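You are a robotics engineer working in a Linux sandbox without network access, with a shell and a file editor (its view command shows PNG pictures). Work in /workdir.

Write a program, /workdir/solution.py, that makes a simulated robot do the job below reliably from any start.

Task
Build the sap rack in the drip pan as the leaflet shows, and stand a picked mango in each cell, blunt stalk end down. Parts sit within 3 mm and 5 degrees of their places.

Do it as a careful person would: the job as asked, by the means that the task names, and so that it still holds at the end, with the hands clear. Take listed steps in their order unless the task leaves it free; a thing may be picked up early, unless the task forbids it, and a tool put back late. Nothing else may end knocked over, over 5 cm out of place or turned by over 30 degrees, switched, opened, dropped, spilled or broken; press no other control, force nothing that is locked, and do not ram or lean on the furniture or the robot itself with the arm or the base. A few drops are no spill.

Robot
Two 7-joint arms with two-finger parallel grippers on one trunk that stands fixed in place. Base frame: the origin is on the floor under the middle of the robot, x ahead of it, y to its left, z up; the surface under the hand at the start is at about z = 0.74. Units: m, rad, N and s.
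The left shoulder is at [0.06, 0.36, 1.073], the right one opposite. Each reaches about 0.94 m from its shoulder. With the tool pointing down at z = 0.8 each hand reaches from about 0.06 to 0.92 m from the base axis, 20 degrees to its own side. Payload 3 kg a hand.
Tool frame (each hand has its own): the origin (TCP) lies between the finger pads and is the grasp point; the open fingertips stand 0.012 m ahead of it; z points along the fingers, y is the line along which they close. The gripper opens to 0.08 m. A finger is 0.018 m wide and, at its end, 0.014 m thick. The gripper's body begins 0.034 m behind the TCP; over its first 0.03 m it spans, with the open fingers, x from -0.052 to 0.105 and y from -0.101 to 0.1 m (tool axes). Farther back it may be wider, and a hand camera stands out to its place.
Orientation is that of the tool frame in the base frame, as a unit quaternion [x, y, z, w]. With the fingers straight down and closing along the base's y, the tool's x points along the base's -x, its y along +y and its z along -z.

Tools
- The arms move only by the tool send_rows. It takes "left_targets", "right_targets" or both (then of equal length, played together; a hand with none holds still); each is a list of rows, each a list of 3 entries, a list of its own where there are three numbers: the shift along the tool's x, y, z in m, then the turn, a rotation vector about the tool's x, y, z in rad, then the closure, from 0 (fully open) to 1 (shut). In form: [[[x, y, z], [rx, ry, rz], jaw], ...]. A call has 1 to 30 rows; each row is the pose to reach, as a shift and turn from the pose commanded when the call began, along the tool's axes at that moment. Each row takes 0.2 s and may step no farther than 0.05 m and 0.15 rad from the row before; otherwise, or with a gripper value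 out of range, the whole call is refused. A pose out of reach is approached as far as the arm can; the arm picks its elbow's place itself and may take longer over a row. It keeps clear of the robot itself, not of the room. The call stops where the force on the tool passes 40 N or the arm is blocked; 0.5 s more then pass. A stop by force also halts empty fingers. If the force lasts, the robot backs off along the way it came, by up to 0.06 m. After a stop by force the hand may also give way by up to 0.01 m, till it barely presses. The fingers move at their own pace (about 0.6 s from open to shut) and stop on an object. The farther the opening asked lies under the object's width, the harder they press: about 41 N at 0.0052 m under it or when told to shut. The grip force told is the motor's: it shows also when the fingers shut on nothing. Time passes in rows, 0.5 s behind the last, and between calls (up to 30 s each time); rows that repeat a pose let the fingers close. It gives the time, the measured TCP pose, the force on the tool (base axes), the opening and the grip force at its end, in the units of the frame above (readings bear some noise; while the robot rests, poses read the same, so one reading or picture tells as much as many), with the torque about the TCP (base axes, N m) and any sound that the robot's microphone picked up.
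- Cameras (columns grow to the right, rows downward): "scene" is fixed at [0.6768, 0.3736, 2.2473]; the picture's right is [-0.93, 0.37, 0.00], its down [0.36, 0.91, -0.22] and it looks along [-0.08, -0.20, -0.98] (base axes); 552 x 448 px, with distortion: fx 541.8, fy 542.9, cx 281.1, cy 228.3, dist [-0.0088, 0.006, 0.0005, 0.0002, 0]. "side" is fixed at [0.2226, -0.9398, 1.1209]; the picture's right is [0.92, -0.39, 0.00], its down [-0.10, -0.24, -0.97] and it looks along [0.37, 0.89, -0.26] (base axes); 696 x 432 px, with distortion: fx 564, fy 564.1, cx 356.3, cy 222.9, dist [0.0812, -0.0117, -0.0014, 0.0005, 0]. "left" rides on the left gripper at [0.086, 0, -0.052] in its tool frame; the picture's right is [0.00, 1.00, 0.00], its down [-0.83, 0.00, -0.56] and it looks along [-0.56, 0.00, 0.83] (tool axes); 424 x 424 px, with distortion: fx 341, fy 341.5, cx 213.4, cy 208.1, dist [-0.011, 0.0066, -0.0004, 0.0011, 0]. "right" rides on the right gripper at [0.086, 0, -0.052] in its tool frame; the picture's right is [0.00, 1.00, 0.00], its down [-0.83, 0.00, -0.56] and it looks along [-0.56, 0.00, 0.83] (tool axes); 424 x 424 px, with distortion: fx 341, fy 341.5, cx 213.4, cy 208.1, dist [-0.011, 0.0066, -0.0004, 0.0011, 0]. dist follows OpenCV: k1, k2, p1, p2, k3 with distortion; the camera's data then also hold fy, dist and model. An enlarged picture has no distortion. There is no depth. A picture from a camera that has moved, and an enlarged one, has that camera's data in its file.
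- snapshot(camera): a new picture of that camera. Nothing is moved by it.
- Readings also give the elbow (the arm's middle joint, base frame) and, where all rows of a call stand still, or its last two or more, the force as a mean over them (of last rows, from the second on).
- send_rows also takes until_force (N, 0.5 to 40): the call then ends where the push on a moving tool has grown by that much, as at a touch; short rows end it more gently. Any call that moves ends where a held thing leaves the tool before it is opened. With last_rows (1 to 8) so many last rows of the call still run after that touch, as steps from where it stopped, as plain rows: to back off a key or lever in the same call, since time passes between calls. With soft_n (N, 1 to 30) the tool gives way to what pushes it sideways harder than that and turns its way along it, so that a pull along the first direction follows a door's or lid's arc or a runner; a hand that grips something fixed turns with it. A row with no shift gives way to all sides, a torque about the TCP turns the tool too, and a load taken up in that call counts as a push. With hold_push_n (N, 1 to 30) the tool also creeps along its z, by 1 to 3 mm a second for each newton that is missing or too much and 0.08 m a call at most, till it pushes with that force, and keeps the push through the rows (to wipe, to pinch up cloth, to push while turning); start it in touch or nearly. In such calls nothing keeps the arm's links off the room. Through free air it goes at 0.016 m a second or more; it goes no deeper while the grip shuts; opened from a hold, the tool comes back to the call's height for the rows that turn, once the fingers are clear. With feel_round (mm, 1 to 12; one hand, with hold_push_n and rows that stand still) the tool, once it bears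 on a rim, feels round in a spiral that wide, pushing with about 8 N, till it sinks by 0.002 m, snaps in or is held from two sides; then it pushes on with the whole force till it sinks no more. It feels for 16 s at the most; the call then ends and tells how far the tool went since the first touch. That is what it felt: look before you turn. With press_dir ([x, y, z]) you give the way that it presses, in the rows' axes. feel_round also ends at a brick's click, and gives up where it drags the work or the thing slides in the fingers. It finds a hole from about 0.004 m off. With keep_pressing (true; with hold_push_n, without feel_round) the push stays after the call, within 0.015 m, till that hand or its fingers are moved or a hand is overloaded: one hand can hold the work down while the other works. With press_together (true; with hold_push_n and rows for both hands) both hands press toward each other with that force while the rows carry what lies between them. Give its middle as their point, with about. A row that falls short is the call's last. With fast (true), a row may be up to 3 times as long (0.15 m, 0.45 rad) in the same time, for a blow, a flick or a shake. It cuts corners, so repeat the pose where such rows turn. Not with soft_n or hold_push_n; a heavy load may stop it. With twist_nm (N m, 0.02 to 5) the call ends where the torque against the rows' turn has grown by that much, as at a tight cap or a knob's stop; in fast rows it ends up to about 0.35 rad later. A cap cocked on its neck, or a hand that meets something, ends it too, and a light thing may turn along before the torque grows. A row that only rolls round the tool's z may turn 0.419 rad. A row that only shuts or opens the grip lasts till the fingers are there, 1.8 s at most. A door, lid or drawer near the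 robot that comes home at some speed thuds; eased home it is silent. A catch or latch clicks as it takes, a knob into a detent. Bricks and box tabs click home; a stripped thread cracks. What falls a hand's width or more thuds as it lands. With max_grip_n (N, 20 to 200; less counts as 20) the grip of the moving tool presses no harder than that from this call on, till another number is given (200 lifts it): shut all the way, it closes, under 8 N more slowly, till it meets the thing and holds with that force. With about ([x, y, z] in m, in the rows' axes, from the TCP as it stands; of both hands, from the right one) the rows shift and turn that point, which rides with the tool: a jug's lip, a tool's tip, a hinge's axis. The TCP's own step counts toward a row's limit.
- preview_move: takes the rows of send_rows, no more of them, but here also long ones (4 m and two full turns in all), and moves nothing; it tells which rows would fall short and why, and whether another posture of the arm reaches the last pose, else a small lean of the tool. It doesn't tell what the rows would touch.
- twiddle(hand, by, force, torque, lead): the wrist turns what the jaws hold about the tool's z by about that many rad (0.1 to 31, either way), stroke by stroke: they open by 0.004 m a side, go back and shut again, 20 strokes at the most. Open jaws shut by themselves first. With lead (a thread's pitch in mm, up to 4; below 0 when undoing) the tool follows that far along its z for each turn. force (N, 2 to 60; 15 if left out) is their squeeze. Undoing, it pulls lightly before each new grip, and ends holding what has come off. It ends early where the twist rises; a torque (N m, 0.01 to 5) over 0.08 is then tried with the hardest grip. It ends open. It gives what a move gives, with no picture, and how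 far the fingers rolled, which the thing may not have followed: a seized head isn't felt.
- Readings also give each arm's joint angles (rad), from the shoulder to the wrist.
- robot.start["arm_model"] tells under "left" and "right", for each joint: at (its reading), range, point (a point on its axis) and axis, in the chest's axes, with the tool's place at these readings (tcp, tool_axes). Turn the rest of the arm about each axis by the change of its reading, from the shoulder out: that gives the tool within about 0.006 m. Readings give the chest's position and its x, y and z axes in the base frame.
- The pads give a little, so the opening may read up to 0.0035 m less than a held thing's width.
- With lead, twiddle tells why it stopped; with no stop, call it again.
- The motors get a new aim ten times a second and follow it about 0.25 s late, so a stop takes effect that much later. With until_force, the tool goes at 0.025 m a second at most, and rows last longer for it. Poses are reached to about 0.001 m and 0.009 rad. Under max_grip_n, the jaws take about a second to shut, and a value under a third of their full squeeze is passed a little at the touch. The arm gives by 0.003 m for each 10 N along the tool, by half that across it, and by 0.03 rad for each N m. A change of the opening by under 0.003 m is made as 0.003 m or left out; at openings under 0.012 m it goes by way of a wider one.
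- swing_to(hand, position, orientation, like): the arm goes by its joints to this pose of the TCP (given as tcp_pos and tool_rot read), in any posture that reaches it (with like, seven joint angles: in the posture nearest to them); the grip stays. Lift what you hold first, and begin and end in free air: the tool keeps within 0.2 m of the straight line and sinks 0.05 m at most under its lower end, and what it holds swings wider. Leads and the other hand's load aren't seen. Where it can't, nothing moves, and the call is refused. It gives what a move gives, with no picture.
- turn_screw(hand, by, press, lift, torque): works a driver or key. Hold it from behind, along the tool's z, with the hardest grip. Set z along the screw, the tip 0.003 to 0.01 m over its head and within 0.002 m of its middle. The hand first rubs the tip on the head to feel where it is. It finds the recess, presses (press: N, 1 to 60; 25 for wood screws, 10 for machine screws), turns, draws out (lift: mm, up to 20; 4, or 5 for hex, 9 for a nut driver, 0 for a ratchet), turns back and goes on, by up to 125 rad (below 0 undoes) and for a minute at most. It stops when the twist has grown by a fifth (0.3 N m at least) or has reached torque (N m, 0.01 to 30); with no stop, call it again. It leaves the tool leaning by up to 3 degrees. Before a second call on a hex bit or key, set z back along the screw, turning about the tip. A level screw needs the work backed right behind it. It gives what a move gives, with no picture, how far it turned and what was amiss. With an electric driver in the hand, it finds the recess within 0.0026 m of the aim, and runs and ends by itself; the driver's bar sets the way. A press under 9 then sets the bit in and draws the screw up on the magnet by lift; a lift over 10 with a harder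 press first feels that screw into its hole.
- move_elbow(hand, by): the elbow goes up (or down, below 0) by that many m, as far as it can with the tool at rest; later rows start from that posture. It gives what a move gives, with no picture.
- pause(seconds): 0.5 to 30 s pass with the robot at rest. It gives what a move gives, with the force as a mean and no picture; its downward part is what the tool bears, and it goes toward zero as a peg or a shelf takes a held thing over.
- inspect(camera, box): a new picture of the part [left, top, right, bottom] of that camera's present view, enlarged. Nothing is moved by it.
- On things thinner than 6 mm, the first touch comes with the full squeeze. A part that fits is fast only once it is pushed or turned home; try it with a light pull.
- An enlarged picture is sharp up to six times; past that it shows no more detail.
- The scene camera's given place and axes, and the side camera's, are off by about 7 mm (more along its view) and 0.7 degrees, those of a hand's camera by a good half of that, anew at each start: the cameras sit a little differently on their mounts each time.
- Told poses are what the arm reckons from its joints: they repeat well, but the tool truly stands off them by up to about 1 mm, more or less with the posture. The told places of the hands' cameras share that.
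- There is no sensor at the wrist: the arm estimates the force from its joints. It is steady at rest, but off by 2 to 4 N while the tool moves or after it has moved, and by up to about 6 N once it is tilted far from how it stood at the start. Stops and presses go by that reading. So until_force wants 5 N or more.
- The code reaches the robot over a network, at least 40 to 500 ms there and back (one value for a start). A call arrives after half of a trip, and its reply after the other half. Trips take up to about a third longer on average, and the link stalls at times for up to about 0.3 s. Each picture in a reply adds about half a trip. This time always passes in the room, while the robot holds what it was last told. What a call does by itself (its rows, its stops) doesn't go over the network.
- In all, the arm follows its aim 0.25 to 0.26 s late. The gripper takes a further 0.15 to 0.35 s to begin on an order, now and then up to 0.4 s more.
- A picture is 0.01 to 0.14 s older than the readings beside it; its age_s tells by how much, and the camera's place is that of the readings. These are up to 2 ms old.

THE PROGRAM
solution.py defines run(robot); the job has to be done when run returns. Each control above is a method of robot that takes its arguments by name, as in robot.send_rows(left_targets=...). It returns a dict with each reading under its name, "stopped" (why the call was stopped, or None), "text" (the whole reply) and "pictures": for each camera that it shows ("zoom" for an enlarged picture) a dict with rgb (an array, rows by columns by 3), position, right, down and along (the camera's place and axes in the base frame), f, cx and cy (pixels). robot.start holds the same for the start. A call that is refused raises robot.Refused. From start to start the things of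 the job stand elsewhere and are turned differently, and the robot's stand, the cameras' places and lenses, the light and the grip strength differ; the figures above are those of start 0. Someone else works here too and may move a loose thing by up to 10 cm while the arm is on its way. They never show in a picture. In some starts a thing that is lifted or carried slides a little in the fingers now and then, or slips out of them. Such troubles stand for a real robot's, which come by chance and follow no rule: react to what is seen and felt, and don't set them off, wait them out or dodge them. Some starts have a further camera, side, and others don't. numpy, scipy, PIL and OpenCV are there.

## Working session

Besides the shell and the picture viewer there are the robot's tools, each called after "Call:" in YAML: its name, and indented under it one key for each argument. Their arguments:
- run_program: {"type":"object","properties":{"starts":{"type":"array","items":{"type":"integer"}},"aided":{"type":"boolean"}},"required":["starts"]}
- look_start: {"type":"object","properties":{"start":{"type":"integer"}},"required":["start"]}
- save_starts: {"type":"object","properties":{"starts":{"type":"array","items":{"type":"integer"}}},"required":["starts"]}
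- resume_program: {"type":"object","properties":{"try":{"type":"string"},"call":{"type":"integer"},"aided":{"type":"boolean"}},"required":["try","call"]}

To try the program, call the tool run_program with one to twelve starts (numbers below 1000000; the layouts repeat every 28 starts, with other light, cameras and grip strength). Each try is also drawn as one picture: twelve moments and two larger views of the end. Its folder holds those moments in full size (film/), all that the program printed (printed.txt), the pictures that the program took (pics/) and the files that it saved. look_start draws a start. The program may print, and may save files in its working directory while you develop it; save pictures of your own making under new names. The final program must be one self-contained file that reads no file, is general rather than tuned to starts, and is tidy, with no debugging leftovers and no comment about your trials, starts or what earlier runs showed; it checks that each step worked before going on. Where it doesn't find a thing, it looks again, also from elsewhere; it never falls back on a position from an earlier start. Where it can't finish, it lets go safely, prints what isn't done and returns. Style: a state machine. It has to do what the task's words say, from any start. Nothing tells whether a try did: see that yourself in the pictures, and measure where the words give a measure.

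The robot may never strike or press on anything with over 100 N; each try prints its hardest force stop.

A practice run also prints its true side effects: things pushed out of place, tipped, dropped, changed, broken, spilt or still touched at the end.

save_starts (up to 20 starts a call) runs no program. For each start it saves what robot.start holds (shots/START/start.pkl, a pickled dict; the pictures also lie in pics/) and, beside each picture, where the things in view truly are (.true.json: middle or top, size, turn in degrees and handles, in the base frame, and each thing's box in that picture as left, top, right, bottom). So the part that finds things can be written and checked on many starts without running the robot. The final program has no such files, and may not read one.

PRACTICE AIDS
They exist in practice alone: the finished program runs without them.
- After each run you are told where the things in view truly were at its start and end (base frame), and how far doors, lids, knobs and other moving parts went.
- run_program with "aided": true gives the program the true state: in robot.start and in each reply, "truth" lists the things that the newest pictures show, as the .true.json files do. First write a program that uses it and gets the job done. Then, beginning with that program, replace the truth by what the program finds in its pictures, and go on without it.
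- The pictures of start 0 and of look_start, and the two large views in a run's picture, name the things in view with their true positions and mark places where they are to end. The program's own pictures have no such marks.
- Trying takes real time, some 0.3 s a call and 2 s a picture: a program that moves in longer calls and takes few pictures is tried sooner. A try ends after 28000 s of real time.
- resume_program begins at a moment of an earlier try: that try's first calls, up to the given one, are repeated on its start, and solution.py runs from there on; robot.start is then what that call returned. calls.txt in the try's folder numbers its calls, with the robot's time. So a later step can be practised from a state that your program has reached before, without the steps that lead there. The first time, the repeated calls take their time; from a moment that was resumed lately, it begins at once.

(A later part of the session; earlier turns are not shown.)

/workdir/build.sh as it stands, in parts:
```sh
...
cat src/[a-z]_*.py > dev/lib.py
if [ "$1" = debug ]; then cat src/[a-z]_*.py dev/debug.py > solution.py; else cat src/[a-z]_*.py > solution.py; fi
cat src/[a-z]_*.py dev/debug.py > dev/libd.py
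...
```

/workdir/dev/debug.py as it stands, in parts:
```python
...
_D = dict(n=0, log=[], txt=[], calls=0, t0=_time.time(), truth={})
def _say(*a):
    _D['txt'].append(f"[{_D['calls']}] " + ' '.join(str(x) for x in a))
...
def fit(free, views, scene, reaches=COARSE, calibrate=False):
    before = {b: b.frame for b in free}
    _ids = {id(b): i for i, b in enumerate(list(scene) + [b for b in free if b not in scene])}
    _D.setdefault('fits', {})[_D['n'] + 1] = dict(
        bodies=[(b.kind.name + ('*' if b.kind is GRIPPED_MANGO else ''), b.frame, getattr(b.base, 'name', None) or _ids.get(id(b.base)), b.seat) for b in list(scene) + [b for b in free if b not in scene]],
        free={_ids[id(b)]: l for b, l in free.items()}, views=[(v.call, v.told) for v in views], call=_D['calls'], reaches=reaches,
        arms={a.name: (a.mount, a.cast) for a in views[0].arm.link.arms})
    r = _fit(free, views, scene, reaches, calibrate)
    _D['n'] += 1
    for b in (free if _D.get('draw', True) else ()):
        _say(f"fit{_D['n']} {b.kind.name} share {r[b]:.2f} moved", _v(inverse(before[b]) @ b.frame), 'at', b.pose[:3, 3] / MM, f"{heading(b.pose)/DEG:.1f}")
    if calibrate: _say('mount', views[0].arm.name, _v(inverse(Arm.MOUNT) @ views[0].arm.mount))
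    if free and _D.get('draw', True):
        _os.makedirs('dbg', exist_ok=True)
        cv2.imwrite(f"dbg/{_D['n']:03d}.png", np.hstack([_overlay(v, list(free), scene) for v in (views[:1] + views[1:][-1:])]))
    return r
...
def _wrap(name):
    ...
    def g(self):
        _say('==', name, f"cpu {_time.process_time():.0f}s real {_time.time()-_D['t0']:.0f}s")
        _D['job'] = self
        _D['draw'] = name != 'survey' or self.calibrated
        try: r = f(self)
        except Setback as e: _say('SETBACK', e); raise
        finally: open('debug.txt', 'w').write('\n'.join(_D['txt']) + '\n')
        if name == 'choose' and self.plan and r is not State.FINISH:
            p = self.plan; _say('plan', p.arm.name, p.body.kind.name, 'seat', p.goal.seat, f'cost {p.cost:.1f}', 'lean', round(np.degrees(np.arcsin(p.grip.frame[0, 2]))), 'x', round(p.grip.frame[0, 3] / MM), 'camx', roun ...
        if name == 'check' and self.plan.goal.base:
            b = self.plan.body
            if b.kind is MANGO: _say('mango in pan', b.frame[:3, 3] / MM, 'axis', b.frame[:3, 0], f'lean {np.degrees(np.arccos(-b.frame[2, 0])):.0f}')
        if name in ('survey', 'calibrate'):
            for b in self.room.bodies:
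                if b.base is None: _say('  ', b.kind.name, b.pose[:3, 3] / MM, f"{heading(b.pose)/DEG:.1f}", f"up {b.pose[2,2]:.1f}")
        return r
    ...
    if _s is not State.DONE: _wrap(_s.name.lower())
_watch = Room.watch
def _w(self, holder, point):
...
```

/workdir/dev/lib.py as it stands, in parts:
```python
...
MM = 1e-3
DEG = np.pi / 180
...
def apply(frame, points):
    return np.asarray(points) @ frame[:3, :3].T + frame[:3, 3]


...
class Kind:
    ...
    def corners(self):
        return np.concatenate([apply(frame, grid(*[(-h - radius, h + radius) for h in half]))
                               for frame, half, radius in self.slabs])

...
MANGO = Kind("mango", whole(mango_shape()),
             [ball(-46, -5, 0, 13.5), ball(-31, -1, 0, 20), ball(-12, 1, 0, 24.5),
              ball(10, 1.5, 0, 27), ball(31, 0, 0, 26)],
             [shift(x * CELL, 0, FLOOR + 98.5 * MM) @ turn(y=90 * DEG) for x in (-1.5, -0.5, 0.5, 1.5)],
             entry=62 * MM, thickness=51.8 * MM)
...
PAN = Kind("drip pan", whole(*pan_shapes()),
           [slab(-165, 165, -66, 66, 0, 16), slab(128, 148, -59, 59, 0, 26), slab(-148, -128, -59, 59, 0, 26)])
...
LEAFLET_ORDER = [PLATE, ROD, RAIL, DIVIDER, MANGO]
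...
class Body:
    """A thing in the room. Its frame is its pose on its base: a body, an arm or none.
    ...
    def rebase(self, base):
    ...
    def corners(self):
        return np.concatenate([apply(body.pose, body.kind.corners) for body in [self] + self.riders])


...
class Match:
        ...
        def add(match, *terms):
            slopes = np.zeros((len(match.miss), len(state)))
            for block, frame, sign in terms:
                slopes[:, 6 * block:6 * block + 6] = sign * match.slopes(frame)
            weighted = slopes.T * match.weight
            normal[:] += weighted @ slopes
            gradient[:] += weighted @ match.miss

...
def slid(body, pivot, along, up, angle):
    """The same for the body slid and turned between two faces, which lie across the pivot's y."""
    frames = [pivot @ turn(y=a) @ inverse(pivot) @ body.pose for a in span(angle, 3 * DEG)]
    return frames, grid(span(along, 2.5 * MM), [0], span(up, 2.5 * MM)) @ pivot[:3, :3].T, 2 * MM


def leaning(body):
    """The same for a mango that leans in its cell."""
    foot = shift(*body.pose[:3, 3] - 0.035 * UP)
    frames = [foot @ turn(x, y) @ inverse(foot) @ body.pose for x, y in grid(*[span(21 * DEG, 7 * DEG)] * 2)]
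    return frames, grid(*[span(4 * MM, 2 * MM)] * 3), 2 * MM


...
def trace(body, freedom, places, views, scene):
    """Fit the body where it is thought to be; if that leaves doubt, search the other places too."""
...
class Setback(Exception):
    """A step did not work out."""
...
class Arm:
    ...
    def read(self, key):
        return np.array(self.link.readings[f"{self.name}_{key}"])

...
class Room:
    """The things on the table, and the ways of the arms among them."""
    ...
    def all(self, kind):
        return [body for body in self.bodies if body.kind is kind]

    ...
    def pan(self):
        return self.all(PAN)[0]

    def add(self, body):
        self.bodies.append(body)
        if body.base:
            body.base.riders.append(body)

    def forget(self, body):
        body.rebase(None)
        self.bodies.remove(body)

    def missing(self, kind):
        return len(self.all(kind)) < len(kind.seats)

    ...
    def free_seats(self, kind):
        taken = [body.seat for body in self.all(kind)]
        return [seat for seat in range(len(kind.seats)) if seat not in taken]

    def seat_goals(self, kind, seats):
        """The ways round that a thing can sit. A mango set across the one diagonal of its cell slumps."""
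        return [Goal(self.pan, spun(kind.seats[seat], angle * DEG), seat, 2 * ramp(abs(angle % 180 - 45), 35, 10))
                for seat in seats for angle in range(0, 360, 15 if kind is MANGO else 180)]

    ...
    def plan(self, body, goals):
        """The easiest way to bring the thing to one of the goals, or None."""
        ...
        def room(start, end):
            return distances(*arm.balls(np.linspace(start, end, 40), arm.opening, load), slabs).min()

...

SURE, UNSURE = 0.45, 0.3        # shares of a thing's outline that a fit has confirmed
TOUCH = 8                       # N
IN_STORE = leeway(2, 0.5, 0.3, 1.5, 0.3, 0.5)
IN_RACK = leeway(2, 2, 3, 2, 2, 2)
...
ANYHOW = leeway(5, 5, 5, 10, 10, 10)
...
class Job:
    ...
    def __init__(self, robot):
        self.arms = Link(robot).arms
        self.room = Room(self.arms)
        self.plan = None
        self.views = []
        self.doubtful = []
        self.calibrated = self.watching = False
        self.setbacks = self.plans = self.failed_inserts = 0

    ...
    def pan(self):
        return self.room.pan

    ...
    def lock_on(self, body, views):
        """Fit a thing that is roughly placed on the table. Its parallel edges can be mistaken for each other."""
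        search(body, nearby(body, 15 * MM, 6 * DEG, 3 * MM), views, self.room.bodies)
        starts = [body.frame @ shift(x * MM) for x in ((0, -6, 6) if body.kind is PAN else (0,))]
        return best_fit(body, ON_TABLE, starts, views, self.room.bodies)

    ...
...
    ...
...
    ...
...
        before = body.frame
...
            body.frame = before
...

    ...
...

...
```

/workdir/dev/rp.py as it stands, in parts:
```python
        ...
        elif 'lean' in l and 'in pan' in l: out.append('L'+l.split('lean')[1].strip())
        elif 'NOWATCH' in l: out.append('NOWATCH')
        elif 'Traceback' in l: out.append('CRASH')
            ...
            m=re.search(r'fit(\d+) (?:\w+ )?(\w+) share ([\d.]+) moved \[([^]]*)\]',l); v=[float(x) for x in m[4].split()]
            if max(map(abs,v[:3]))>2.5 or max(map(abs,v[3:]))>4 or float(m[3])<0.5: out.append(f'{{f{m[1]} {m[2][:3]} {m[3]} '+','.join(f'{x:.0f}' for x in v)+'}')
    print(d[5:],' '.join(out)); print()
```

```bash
        """Find rods that have rolled off onto the table."""
        places = table.find(*FOOTPRINTS[ROD], 8, np.arange(0, 180, 2) * DEG) if self.room.missing(ROD) else []
        for x, y, yaw in self.unclaimed(places, 7 * MM):
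            body = Body(ROD, level(x, y, TABLE + 7 * MM, yaw))
            if self.room.missing(ROD) and self.lock_on(body, self.best_views(body)) > SURE:
                self.room.add(body)

    def find_mangoes(self, table):
        """Find the mangoes that lie on the table; then, if need be, those that have fallen on something."""
        footprint, height = FOOTPRINTS[MANGO]
        for rise in (0, 0.09, 0.06, 0.03):
            for x, y, yaw in self.unclaimed(table.find(footprint, height + rise, 12, np.arange(0, 180, 10) * DEG),
                                            height + rise):
                if not self.room.missing(MANGO):
                    return
                body = Body(MANGO, shift(z=rise) @ lying_mango(x, y, yaw, False))
                if self.identify(body, self.best_views(body), tilted=rise > 0) > SURE:
                    self.room.add(body)

    def identify(self, mango, views, tilted=False):
        """Find which way round a mango lies, near where it is thought to be. Gives the share."""
        scene, start, starts = self.room.bodies, mango.frame, []
        for end, flipped in product((0, np.pi), (False, True)):
            mango.frame = lying_mango(*start[:2, 3], heading(start) + end, flipped)
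            frames, shifts, blur = nearby(mango, 24 * MM, 20 * DEG, 4 * MM)
            if tilted:
                frames = [pose(frame[:3, :3], start[:3, 3]) @ turn(y=pitch)
                          for frame in frames[::2] for pitch in span(75 * DEG, 15 * DEG)]
                shifts = grid(*[span(18 * MM, 6 * MM)] * 3)
            search(mango, (frames, shifts, blur), views, scene)
            starts.append(mango.frame)
        return best_fit(mango, ANYHOW if tilted else LYING, starts, views, scene)

    def rack_views(self):
        """Close views of the pan, by the hand that is free and nearest, from over each of its long sides."""
        arm = max(self.free_arms, key=lambda arm: arm.side * self.pan.pose[1, 3])
        self.take_turn(arm)
        arm.set_opening(arm.WIDE)
        views = [arm.look() for side in (-1, 1) if self.room.overlook(arm, self.pan, side)]
        if not views:
            raise Setback("no camera can be brought over the rack")
        return views

    def examine_rack(self, views):
        """Measure the pan and all that is in it; also what may have fallen into a seat of the step at hand."""
        room = self.room
        if self.lock_on(self.pan, views) < SURE:
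            raise Setback("the drip pan is not where it was")
        for body in list(self.pan.riders):
            if not self.shows_in_rack(body, views, UNSURE):
                room.forget(body)
        for kind in [kind for kind in LEAFLET_ORDER if room.free_seats(kind)][:1]:
            for seat in room.free_seats(kind):
                body = Body(kind, kind.seats[seat], self.pan)
                if room.missing(kind) and self.shows_in_rack(body, views, SURE):
                    room.add(body)

    def shows_in_rack(self, body, views, least):
        """Whether the thing is seen in the rack. Notes its seat if it sits well."""
        if body.kind is MANGO:
            share = trace(body, ANYHOW, leaning(body), views, self.room.bodies)
        else:
            share = trace(body, IN_RACK, slid(body, body.pose, 15 * MM, 20 * MM, 9 * DEG), views, self.room.bodies)
        body.seat = seat_of(body)
        if body.seat is not None and body.kind is not MANGO:
            body.frame = body.kind.seats[body.seat]
        return share > least

    def confirm(self, body, freedom, views):
        """Fit a thing to new pictures; it has to be about where it was thought to be."""
        before = body.frame
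        if fit({body: freedom}, views, self.room.bodies)[body] < (UNSURE + SURE) / 2:
            body.frame = before
            raise Setback(f"the {body.kind.name} is not where it was")

    # ------------------------------------------------------------ planning

    def choose(self):
        """Plan the next step of the leaflet; but first move aside what the rack would wall in."""
        room, self.plan = self.room, None
        self.plans += 1
        kinds = [kind for kind in LEAFLET_ORDER if room.free_seats(kind)]
        if not kinds:
            return State.INSPECT
        if self.plans > self.MOST_PLANS or self.buried(kinds[0]):
            return State.FINISH
        for body in [body for arm in self.arms for body in arm.riders]:
            if body.kind is kinds[0] and self.failed_inserts < 2:
                self.plan = room.next_move(body.kind)
            self.plan = (self.plan or room.detour(body, room.free_seats(body.kind))
                         or room.plan(body, room.spare_places(body)))
            if not self.plan:
                raise Setback(f"there is no way to put the {body.kind.name} down")
            return State.CARRY
        if not room.loose(kinds[0]):
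            raise Setback(f"one {kinds[0].name} is missing")
        self.doubtful = [body for body in self.doubtful if body.kind in kinds[1:]
                         and room.cost_to_seat(body, room.free_seats(body.kind)) > 2 * AWKWARD]
        detours = (room.detour(body, room.free_seats(body.kind)) for body in self.doubtful)
        self.plan = next(filter(None, detours), None) or room.next_move(kinds[0])
        if not self.plan:
            raise Setback(f"there is no way to bring the next {kinds[0].name} to the rack")
        self.doubtful = [body for body in self.doubtful if body is not self.plan.body]
        return State.APPROACH

    def buried(self, kind):
        """Whether parts of a later step are in, so that those of this kind can no longer be moved."""
        return any(body.seat is not None for later in LEAFLET_ORDER[LEAFLET_ORDER.index(kind) + 1:]
                   for body in self.room.all(later))

    # ------------------------------------------------------------ taking a thing

    def approach(self):
        """Come down over the thing, measuring it on the way. If it lies otherwise than planned, plan anew."""
        arm, body, grip = self.plan.arm, self.plan.body, self.plan.grip
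        planned = body.pose
        self.take_turn(arm)
        arm.set_opening(grip.width + grip.play)
        self.room.travel(arm, self.plan.over_thing)
        for height in (HOVER, 0.05):
            arm.glide(shift(z=height) @ body.pose @ grip.frame)
            self.measure_target(body, [arm.look((body.base or body).corners)])
            distance, angle = gap(planned, body.pose)
            if distance > 10 * MM or angle > 10 * DEG:
                arm.glide(shift(z=HOVER - height) @ arm.pose)
                return State.CHOOSE
        return State.GRASP

    def measure_target(self, body, views):
        scene = self.room.bodies
        if body.base:
            self.confirm(body.base, ON_TABLE, views)
        if body.base and body.base is not self.pan:
            fit({body: IN_STORE}, views, scene, FINE)
        elif body.base or body.pose[2, 3] > TABLE + 0.03:
            self.confirm(body, ANYHOW if body.kind is MANGO else IN_RACK, views)
        else:
            if body.kind is MANGO and fit({body: LYING}, views, scene)[body] < 0.7:
                self.identify(body, views)
            self.confirm(body, LYING, views)

    def grasp(self):
        """Close the fingers on the thing and lift it straight out."""
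        arm, body, grip = self.plan.arm, self.plan.body, self.plan.grip
        tool = body.pose @ grip.frame
        arm.settle(shift(z=0.04) @ tool)
        arm.glide(tool, 5 * MM, until_force=TOUCH)
        arm.settle(tool)
        if body.kind is MANGO:
            arm.close_gently(grip.width)
        else:
            arm.set_opening(0, max_grip_n=45)
        if not arm.holds(body.kind):
            raise Setback(f"the fingers missed the {body.kind.name}")
        body.rebase(arm)
        body.frame, self.failed_inserts = inverse(grip.frame), 0
        arm.glide(shift(z=0.025) @ tool, 5 * MM, until_force=2 * TOUCH)
        arm.glide(shift(z=HOVER) @ tool)
        return State.CARRY

    # ------------------------------------------------------------ placing it

    def tool_at_goal(self, height=0.0):
        return shift(z=height) @ self.plan.goal.pose @ inverse(self.plan.body.frame)

    def look_at_load(self):
        """Pictures of the thing in the hand and of its goal, from that hand and from the watching one."""
        arm, body, goal = self.plan.arm, self.plan.body, self.plan.goal
        views = [arm.look()]
        if self.watching:
            views.append(arm.other.look(np.r_[body.corners, apply(goal.pose, body.kind.corners)], 0.04))
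        return views

    def keep_hold(self):
        arm, body = self.plan.arm, self.plan.body
        if not arm.holds(body.kind):
            raise Setback(f"the {body.kind.name} has slipped out of the fingers")
        if body.kind is MANGO:
            arm.tighten()

    def measure_load(self):
        """Find how the thing lies in the fingers, and where its goal is."""
        arm, body, goal = self.plan.arm, self.plan.body, self.plan.goal
        self.keep_hold()
        views = self.look_at_load()
        if goal.base and goal.base.pieces() and (self.watching or body.kind is not MANGO):
            self.confirm(goal.base, UNMOVED, views)
        for view in views:
            view.told = view.tool
        if body.kind is ROD:        # its own hand's camera sees neither of its ends
            views = views[1:]
        load = Body(GRIPPED_MANGO if body.kind is MANGO else body.kind, body.frame, arm)
        scene = [other for other in self.room.bodies if other is not body]
        if views and trace(load, IN_HAND.get(body.kind, FLAT_IN_HAND),
                           slid(load, arm.pose, 15 * MM, 15 * MM, 45 * DEG), views, scene) > UNSURE:
            body.frame = load.frame

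    def carry(self):
        """Bring the thing over its goal. If it has shifted in the fingers, plan anew."""
        arm, body, goal = self.plan.arm, self.plan.body, self.plan.goal
        self.keep_hold()
        self.take_turn(arm)
        self.room.travel(arm, self.plan.over_goal)
        arm.glide(self.tool_at_goal(HOVER))
        self.watching = self.room.watch(arm, apply(goal.pose, body.kind.corners).mean(axis=0))
        self.measure_load()
        distance, angle = gap(inverse(body.frame), self.plan.grip.frame)
        return State.CHOOSE if distance > 5 * MM or angle > 5 * DEG else State.INSERT

    def insert(self):
        """Lower the thing into its place; where it lands on an edge, try again a little aside."""
        arm, body, goal = self.plan.arm, self.plan.body, self.plan.goal
        entry = body.kind.entry if goal.base else 20 * MM
        near_enough = 15 if goal.base is None else 6 if body.kind is MANGO else 2
        self.failed_inserts += 1
        for aside in (0, 1, -1, 2, -2):
            arm.glide(self.tool_at_goal(entry + 8 * MM))
            self.measure_load()
            step = shift(*goal.pose[:3, 0] * aside * MM * (body.kind is not MANGO))
            arm.settle(step @ self.tool_at_goal(entry + 4 * MM))
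            arm.line(step @ self.tool_at_goal(-0.7 * MM), 2.5 * MM, until_force=TOUCH)
            if body.pose[2, 3] - goal.pose[2, 3] < near_enough * MM:
                return State.RELEASE
            arm.glide(shift(z=0.01) @ arm.pose, 5 * MM)
        raise Setback(f"the {body.kind.name} does not go into its place")

    def release(self):
        """Open the fingers and draw them straight up."""
        arm, body, goal = self.plan.arm, self.plan.body, self.plan.goal
        body.rebase(goal.base)
        if goal.base is None:
            body.frame = laid_down(body.frame)
        arm.set_opening(arm.opening + 0.01)
        arm.glide(shift(z=0.04) @ arm.pose, 5 * MM, until_force=TOUCH)
        arm.glide(shift(z=HOVER - 0.04) @ arm.pose)
        return State.CHECK if goal.base is self.pan else State.CHOOSE

    def check(self):
        """See that the thing sits in its seat. If it sits badly, it stays loose and is taken again."""
        arm, body = self.plan.arm, self.plan.body
        views = self.look_at_load()
        self.take_turn(arm)
        if self.room.overlook(arm, self.pan):
            views.insert(0, arm.look())
        self.confirm(self.pan, UNMOVED, views)
        if not self.shows_in_rack(body, views, UNSURE):
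            raise Setback(f"the {body.kind.name} is not seen in its place")
        return State.CHOOSE

    # ------------------------------------------------------------ trouble and the end

    def inspect(self):
        """See that all still sits as it should."""
        self.examine_rack(self.rack_views())
        if any(self.room.missing(kind) for kind in LEAFLET_ORDER):
            raise Setback("something has left the rack")
        return State.CHOOSE if any(self.room.free_seats(kind) for kind in LEAFLET_ORDER) else State.FINISH

    def recover(self):
        """Back away from the trouble, so as to look at everything anew."""
        if self.plan:
            self.plan.arm.grudges += [(posture, 2) for posture in (self.plan.over_thing, self.plan.over_goal)
                                      if posture is not None]
            self.plan = None
        for arm in self.arms:
            self.withdraw(arm)
        return State.SURVEY

    def withdraw(self, arm):
        """Forget a load that is gone, let go of anything else, and rise clear of the things."""
        for body in list(arm.riders):
            if not arm.holds(body.kind):
                self.room.forget(body)
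        if not arm.riders and arm.squeeze > 1.5:
            arm.set_opening(arm.opening + 0.01)
        rise = TABLE + 0.24 - arm.pose[2, 3]
        if rise > 0.01:
            arm.line(shift(z=min(rise, HOVER)) @ arm.pose, 0.01, until_force=2 * TOUCH)

    def set_down(self, arm, body):
        """Let go of a load once it rests on something: at a spare place, if the arm can get to one."""
        plan = self.room.plan(body, self.room.spare_places(body))
        if plan:
            with suppress(NoWay):
                self.take_turn(arm)
                self.room.travel(arm, plan.over_goal)
        arm.line(shift(z=TABLE - body.corners[:, 2].min()) @ arm.pose, 5 * MM, until_force=TOUCH)
        body.rebase(None)
        self.withdraw(arm)

    def finish(self):
        """Leave the hands empty and clear, and tell what is not done."""
        for arm in self.arms:
            with suppress(Setback):
                self.withdraw(arm)
                for body in list(arm.riders):
                    self.set_down(arm, body)
        for arm in self.arms:
            with suppress(Setback):
                self.room.park(arm)
        undone = [f"{kind.name} ({len(self.room.free_seats(kind))} of {len(kind.seats)})"
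                  for kind in LEAFLET_ORDER if self.room.free_seats(kind)]
        print(f"Not in place: {', '.join(undone)}." if undone else "The rack is built and the mangoes stand in it.")
        return State.DONE


def run(robot):
    Job(robot).run()
E
python3 - <<'E'
def sub(path,*pairs):
    s=open(path).read()
    for a,b in pairs:
        assert s.count(a)==1,(path,a,s.count(a))
        s=s.replace(a,b)
    open(path,'w').write(s)
def between(path,a,b,new):
    s=open(path).read(); i=s.index(a); j=s.index(b,i) if b else len(s)
    open(path,'w').write(s[:i]+new+s[j:])
sub('/workdir/src/b_shapes.py',("LEAFLET_ORDER = [","FIXTURES = [PAN, STAND, REST, LEAFLET]\nLEAFLET_ORDER = ["))
between('/workdir/src/e_room.py','    def overlook(','    def park(','''    def overlook(self, arm, body, side=0):
        """Bring the camera over a long thing, or to one side of it, so that it lies across the picture."""
        tools, costs = [], []
        for roll, lean in product((-120, -90, -60, 60, 90, 120), (30, 20, 10) if side else (0,)):
            sway = -side * lean * DEG - np.sign(roll) * 28 * DEG * abs(side)
            rotation = turn(z=heading(body.pose)) @ turn(x=sway) @ turn(z=roll * DEG) @ POINT_DOWN
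            tools.append(arm.aim(rotation, body.pose[:3, 3] + 0.06 * UP, 0.34 if side else 0.3))
            costs.append(-lean / 10)
        return self.visit(arm, tools, np.array(costs))

''')
sub('/workdir/src/e_room.py',("        slabs, best = self.slabs(without=body), None\n","        if not goals:\n            return None\n        slabs, best = self.slabs(without=body), None\n"))
E
./build.sh debug && python3 - <<'E'
import sys; sys.path.insert(0,'/workdir/dev')
from rep import *
job,free,views,B=refit('024_start13',167)
arm=job.arms[0]
for side in (-1,1):
  for roll in (-90,90):
    lean=30
    sway = -side * lean * DEG - np.sign(roll) * 28 * DEG * abs(side)
    rot= turn(x=sway) @ turn(z=roll * DEG) @ POINT_DOWN
    t=arm.aim(rot,np.zeros(3),0.34); c=(t@arm.mount)[:3,3]
    print(side,roll,c,np.degrees(np.arctan2(c[1],c[2])))
E
```

```text
-1 -90 [-0.   -0.17  0.3 ] -29.4302244140485
-1 90 [ 0.   -0.17  0.29] -30.569775585951504
1 -90 [-0.    0.17  0.29] 30.569775585951504
1 90 [0.   0.17 0.3 ] 29.4302244140485
```

```bash
cd /workdir && cat > dev/ed.py <<'E'
def sub(path,*pairs):
    path='/workdir/src/'+path
    s=open(path).read()
    for a,b in pairs:
        assert s.count(a)==1,(path,a,s.count(a))
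        s=s.replace(a,b)
    open(path,'w').write(s)
def between(path,a,b,new):
    path='/workdir/src/'+path
    s=open(path).read(); i=s.index(a); j=s.index(b,i) if b else len(s)
    open(path,'w').write(s[:i]+new+s[j:])
E
cd dev && python3 - <<'E'
from ed import *
between('f_job.py','    def examine_rack(','    def confirm(','''    def examine_rack(self, views):
        """Measure the pan and all that is in it; also what may have fallen into a seat of the step at hand."""
        room, self.amiss = self.room, []
        if self.lock_on(self.pan, views) < SURE:
            raise Setback("the drip pan is not where it was")
        for body in list(self.pan.riders):
            seat, frame = body.seat, body.frame
            gone = self.review(body, views) < FAINT
            if seat is not None and room.locked(body.kind):
                self.amiss += [body] * (gone or body.seat is None)
                body.seat, body.frame = seat, frame
            elif gone:
                room.forget(body)
        for kind in room.steps_left()[:1]:
            for seat in room.free_seats(kind):
                body = Body(kind, kind.seats[seat], self.pan)
                if room.missing(kind) and self.review(body, views) > SURE:
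                    room.add(body)

    def review(self, body, views):
        """Measure a thing in the rack, and give the share. Only a clear sight changes what is thought of it."""
        before = body.frame
        if body.kind is MANGO:
            share = trace(body, ANYHOW, leaning(body), views, self.room.bodies)
        else:
            share = trace(body, IN_RACK, slid(body, body.pose, 15 * MM, 20 * MM, 9 * DEG), views, self.room.bodies)
        if share > SURE:
            body.seat = seat_of(body)
        else:
            body.frame = before
        if body.seat is not None and body.kind is not MANGO:
            body.frame = body.kind.seats[body.seat]
        return share

''')
between('f_job.py','    def buried(','    # ------------------------------------------------------------ taking','')
sub('f_job.py',
 ("SURE, UNSURE = 0.45, 0.3        # shares of a thing's outline that a fit has confirmed\nTOUCH = 8                       # N",
  "SURE, UNSURE, FAINT = 0.45, 0.3, 0.15       # shares of a thing's outline that a fit has confirmed\nTOUCH = 8                                   # N"),
 ("        self.doubtful = []\n        self.calibrated","        self.doubtful = []      # loose things that the rack may wall in\n        self.amiss = []         # parts that sit badly under others\n        self.calibrated"),
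 ("        kinds = [kind for kind in LEAFLET_ORDER if room.free_seats(kind)]\n","        kinds = room.steps_left()\n"),
 (" or self.buried(kinds[0]):",":"),
 ("        body.rebase(goal.base)\n","        body.rebase(goal.base)\n        body.seat = goal.seat\n"),
 ('''        if not self.shows_in_rack(body, views, UNSURE):
''','''        if self.review(body, views) < FAINT:
'''),
 ("If it sits badly, it stays loose and is taken again.","If it sits badly, it counts as loose and is taken again."),
 ("State.CHOOSE if any(self.room.free_seats(kind) for kind in LEAFLET_ORDER) else","State.CHOOSE if self.room.steps_left() else"),
 ('''        undone = [f"{kind.name} ({len(self.room.free_seats(kind))} of {len(kind.seats)})"
                  for kind in LEAFLET_ORDER if self.room.free_seats(kind)]
''','''        undone = [kind.name for kind in LEAFLET_ORDER for _ in self.room.free_seats(kind)]
        undone += [body.kind.name for body in self.amiss]
'''),
 ("Not in place: ","Not seen in place: "))
sub('e_room.py',
 ('''    def seat_goals(''','''    def steps_left(self):
        return [kind for kind in LEAFLET_ORDER if self.free_seats(kind)]

    def locked(self, kind):
        """Whether parts of a later step are in, so that those of this kind can no longer be moved."""
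        return any(body.seat is not None for later in LEAFLET_ORDER[LEAFLET_ORDER.index(kind) + 1:-1]
                   for body in self.all(later))

    def seat_goals('''))
s=open('debug.py').read()
s=s.replace("_D['draw'] = name != 'survey' or self.calibrated","_D['draw'] = name not in ('survey', 'take_stock')")
s=s.replace("for b in (free if _D.get('draw', True) else ()):","for b in (free if _D.get('draw', True) or _D['job'].calibrated and len(_D['job'].room.all(PAN)) else ()):")
s=s.replace("if name in ('survey', 'calibrate'):","if name in ('take_stock',):")
s=s.replace("if b.base is None: _say('  ', b.kind.name,","_say('  ', b.kind.name, b.seat,")
s=s.replace("_watch = Room.watch","""_seat_of = seat_of
def seat_of(body):
    r = _seat_of(body); m = body.kind.corners.mean(axis=0)
    f = min(body.kind.seats, key=lambda f: np.linalg.norm(apply(f, m) - apply(body.frame, m)))
    _say('SEAT' if r is not None else 'OFFSEAT', body.kind.name, r, (apply(body.frame, m) - apply(f, m)) / MM, np.degrees(np.arccos(np.minimum(1, abs((body.frame[:3, :2] * f[:3, :2]).sum(axis=0))))))
    return r
_watch = Room.watch""")
s=s.replace("if name == 'check' and self.plan.goal.base:","if name == 'check':")
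open('debug.py','w').write(s)
s=open('rp.py').read()
s=s.replace("        elif 'NOWATCH' in l","        elif 'OFFSEAT' in l: out.append(f'<[{n}]{l.split(chr(93),1)[1]}>')\n        elif 'NOWATCH' in l")
s=s.replace("or float(m[3])<0.5:","or float(m[3])<(0.25 if m[2]=='rod' else 0.42):")
open('rp.py','w').write(s)
E
cd .. && ./build.sh debug && cat dev/feas.py && python3 -m pyflakes dev/lib.py 2>&1 | head
```

```text
# offline planning feasibility from truth
from lib import *
import pickle,json,sys,time
np.set_printoptions(precision=2,suppress=True,linewidth=200)
class R: pass
def world(s):
    r=R(); r.start=pickle.load(open(f'shots/{s}/start.pkl','rb')); job=Job(r)
    th={}
    for cam in('scene','side','left','right'):
        try:
            for t in json.load(open(f'shots/{s}/pics/000_{cam}.true.json'))['things']: th[(t['name'],tuple(t['centre']))]=t
        except FileNotFoundError: pass
    T=list(th.values()); g=lambda n:[t for t in T if t['name']==n]
    t=g('drip pan')[0]; B=job.room.bodies
    B.append(Body(PAN,level(*t['centre'][:2],TABLE,t['yaw']*DEG)))
    for kind,n,first in((STAND,'plate stand','end plate'),(REST,'rail rest','bearer rod')):
        p=g(first)[0]; yaw=p['yaw']*DEG
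        if g(n): t=g(n)[0]
        else:
            ps=g(first)+g('cell divider' if kind is STAND else 'side rail'); t=dict(centre=np.mean([q['centre'] for q in ps],0))
        F=level(*t['centre'][:2],TABLE,yaw)
        if apply(inverse(F),p['centre'])[1]>0: F=F@HALF_TURN
        b=Body(kind,F); b.riders=[Body(k,f,b) for k,f in STORES[kind]]; B+= [b]+b.riders
    for t in g('picked mango'): B.append(Body(MANGO,lying_mango(*t['centre'][:2],t['yaw']*DEG,False)))
    return job,r
if __name__=='__main__':
  for s in map(int,sys.argv[1:]):
    job,r=world(s); out=[]; t0=time.time()
    far=max(b.pose[0,3] for b in job.room.bodies if abs(b.pose[1,3])<0.2)
    job.room.bodies.append(Body(LEAFLET,level(max(far+0.053,0.82),0.03,TABLE,-np.pi/2)))
    job.doubtful=[b for k in LEAFLET_ORDER for b in job.room.loose(k)]
    for _ in range(20):
        try: st=job.choose()
        except Setback as e: out.append(str(e)); break
        if st is State.FINISH: break
        p=job.plan; tool=p.goal.pose@p.grip.frame
        out.append(f"{p.body.kind.name.split()[-1][:3]}{p.goal.seat}{p.arm.name[0]}:{p.cost:.1f}/{np.degrees(np.arccos(min(1,-tool[2,2]))):.0f}")
        p.body.rebase(p.goal.base); p.body.frame=p.goal.frame; p.body.seat=p.goal.seat
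    print(s,f'{time.time()-t0:.0f}s',' '.join(out),flush=True)
python3.13: No module named pyflakes
```

```bash
cd /workdir && sed -i 's/if st is State.FINISH: break/if st is not State.APPROACH: break/; s/{p.goal.seat}{p.arm.name\[0\]}:{p.cost:.1f}\/{np.degrees(np.arccos(min(1,-tool\[2,2\]))):.0f}/{str(p.goal.seat)[0]}{p.arm.name[0]}:{p.cost:.0f}/' dev/feas.py && (python3 dev/feas.py 0 2 4 6 8 10 12 14 16 18 > /tmp/o1 2>&1 & python3 dev/feas.py 1 3 5 7 9 11 13 15 17 19 > /tmp/o2 2>&1; wait; sort -n /tmp/o1 /tmp/o2)
```

```text
0 34s manNr:1 pla0r:0 pla1r:0 rod0l:0 rod1l:1 rai0l:0 rai1l:0 div0r:1 div1l:1 div2l:1 man0r:3 man1r:5 man2r:3 man3l:2
1 55s pla0r:0 pla1r:0 divNr:2 rod1l:0 rod0l:1 rai0l:0 rai1l:1 div0r:0 div1r:0 div2r:0 man0r:4 manNr:1 man1r:4 man2r:6 man3r:3
2 59s manNl:1 pla0r:0 pla1r:0 rod0l:0 rod1l:1 rai0l:0 rai1l:0 div0r:0 div1l:0 div2l:0 man0l:3 man1l:3 man2r:5 man3r:4
3 42s pla0r:5 pla1r:7 rod0l:1 rod1l:1 rai0l:0 rai1l:0 div0l:1 div1l:1 div2r:1 man3l:2 man2l:4 man1r:3 man0r:2
4 37s pla0r:1 pla1r:2 rod0l:2 rod1l:2 rai0l:0 rai1l:0 div0r:0 div1r:0 div2r:1 man3r:4 man2r:3 man1r:4 man0r:2
5 29s pla0l:0 pla1r:0 rod0l:1 rod1l:1 rai0l:0 rai1l:0 div0l:0 div1l:0 div2l:1 man3r:4 man2r:5 man1r:4 man0r:4
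6 26s manNl:10 pla0r:0 pla1r:0 rod0l:0 rod1l:1 rai0l:0 rai1l:1 div0r:0 div1r:0 div2r:0 man3l:3 man2r:3 man1r:3 man0r:3
7 32s pla0r:0 pla1r:2 rod0l:2 rod1l:2 rai0l:0 rai1l:0 div2r:0 div0r:1 div1r:0 man3r:2 man2r:4 man1r:4 man0l:2
8 30s manNl:5 pla0l:2 pla1r:0 rod0l:0 rod1l:1 rai0l:0 rai1l:0 div2r:1 div0l:1 div1r:1 man0l:2 man1r:6 man2r:4 man3r:3
9 33s pla1r:1 pla0r:0 rod0l:0 rod1l:1 rai0l:0 rai1l:2 div0r:0 div1r:0 div2r:1 man3l:2 man2r:4 man1r:4 man0r:2
10 29s pla0r:0 pla1r:0 rod0l:0 rod1l:1 rai0l:0 rai1l:0 div0r:0 div1r:0 div2r:0 man0l:6 man1r:3 man2r:5 man3r:3
11 43s pla0r:0 pla1r:2 rod0l:0 rod1l:1 rai0l:0 rai1l:0 div0l:0 div1r:0 div2r:1 man3l:2 man2r:4 man1r:4 man0r:3
12 27s pla0r:1 pla1r:0 rod0l:0 rod1l:1 rai0l:0 rai1l:0 div0r:1 div1r:0 div2r:0 man0l:3 man1r:6 man2r:6 man3r:4
13 46s manNr:1 pla0r:1 pla1l:2 rod0l:0 rod1l:1 rai0l:0 rai1l:0 div0l:1 div1l:1 div2l:1 man3r:3 man2r:3 man1r:3 man0r:4
14 35s pla0r:0 pla1r:0 rod0l:1 rod1l:2 rai0l:1 rai1l:0 div0r:0 div1r:0 div2r:0 man3r:2 man2l:2 man1r:4 man0l:2
15 34s manNl:3 pla0r:0 pla1r:0 rod0l:0 rod1l:1 rai0l:0 rai1l:1 div0r:0 div1r:0 div2r:0 man3l:3 man2r:3 man1r:4 man0r:4
16 30s pla0r:0 pla1r:0 rod0l:1 rod1l:0 rai0l:0 rai1l:0 div0r:0 div1r:0 div2r:0 man0l:2 man1r:6 man2r:5 man3r:4
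17 30s pla0l:0 pla1r:0 rod0l:0 rod1l:1 rai0l:0 rai1l:0 div0l:0 div1l:3 div2r:0 man3l:3 man2l:2 man1r:3 man0r:4
18 51s pla0r:1 pla1r:1 rod0l:1 rod1l:0 rai0l:0 rai1l:0 div2r:0 div0r:0 div1r:1 manNl:3 man0l:3 man1r:3 man2r:4 man3r:2
19 30s manNl:1 pla0r:3 pla1r:0 rod0l:0 rod1l:1 rai0l:0 rai1l:0 div0r:2 div1r:0 div2r:0 man0l:2 man1r:4 man2r:6 man3r:4
```

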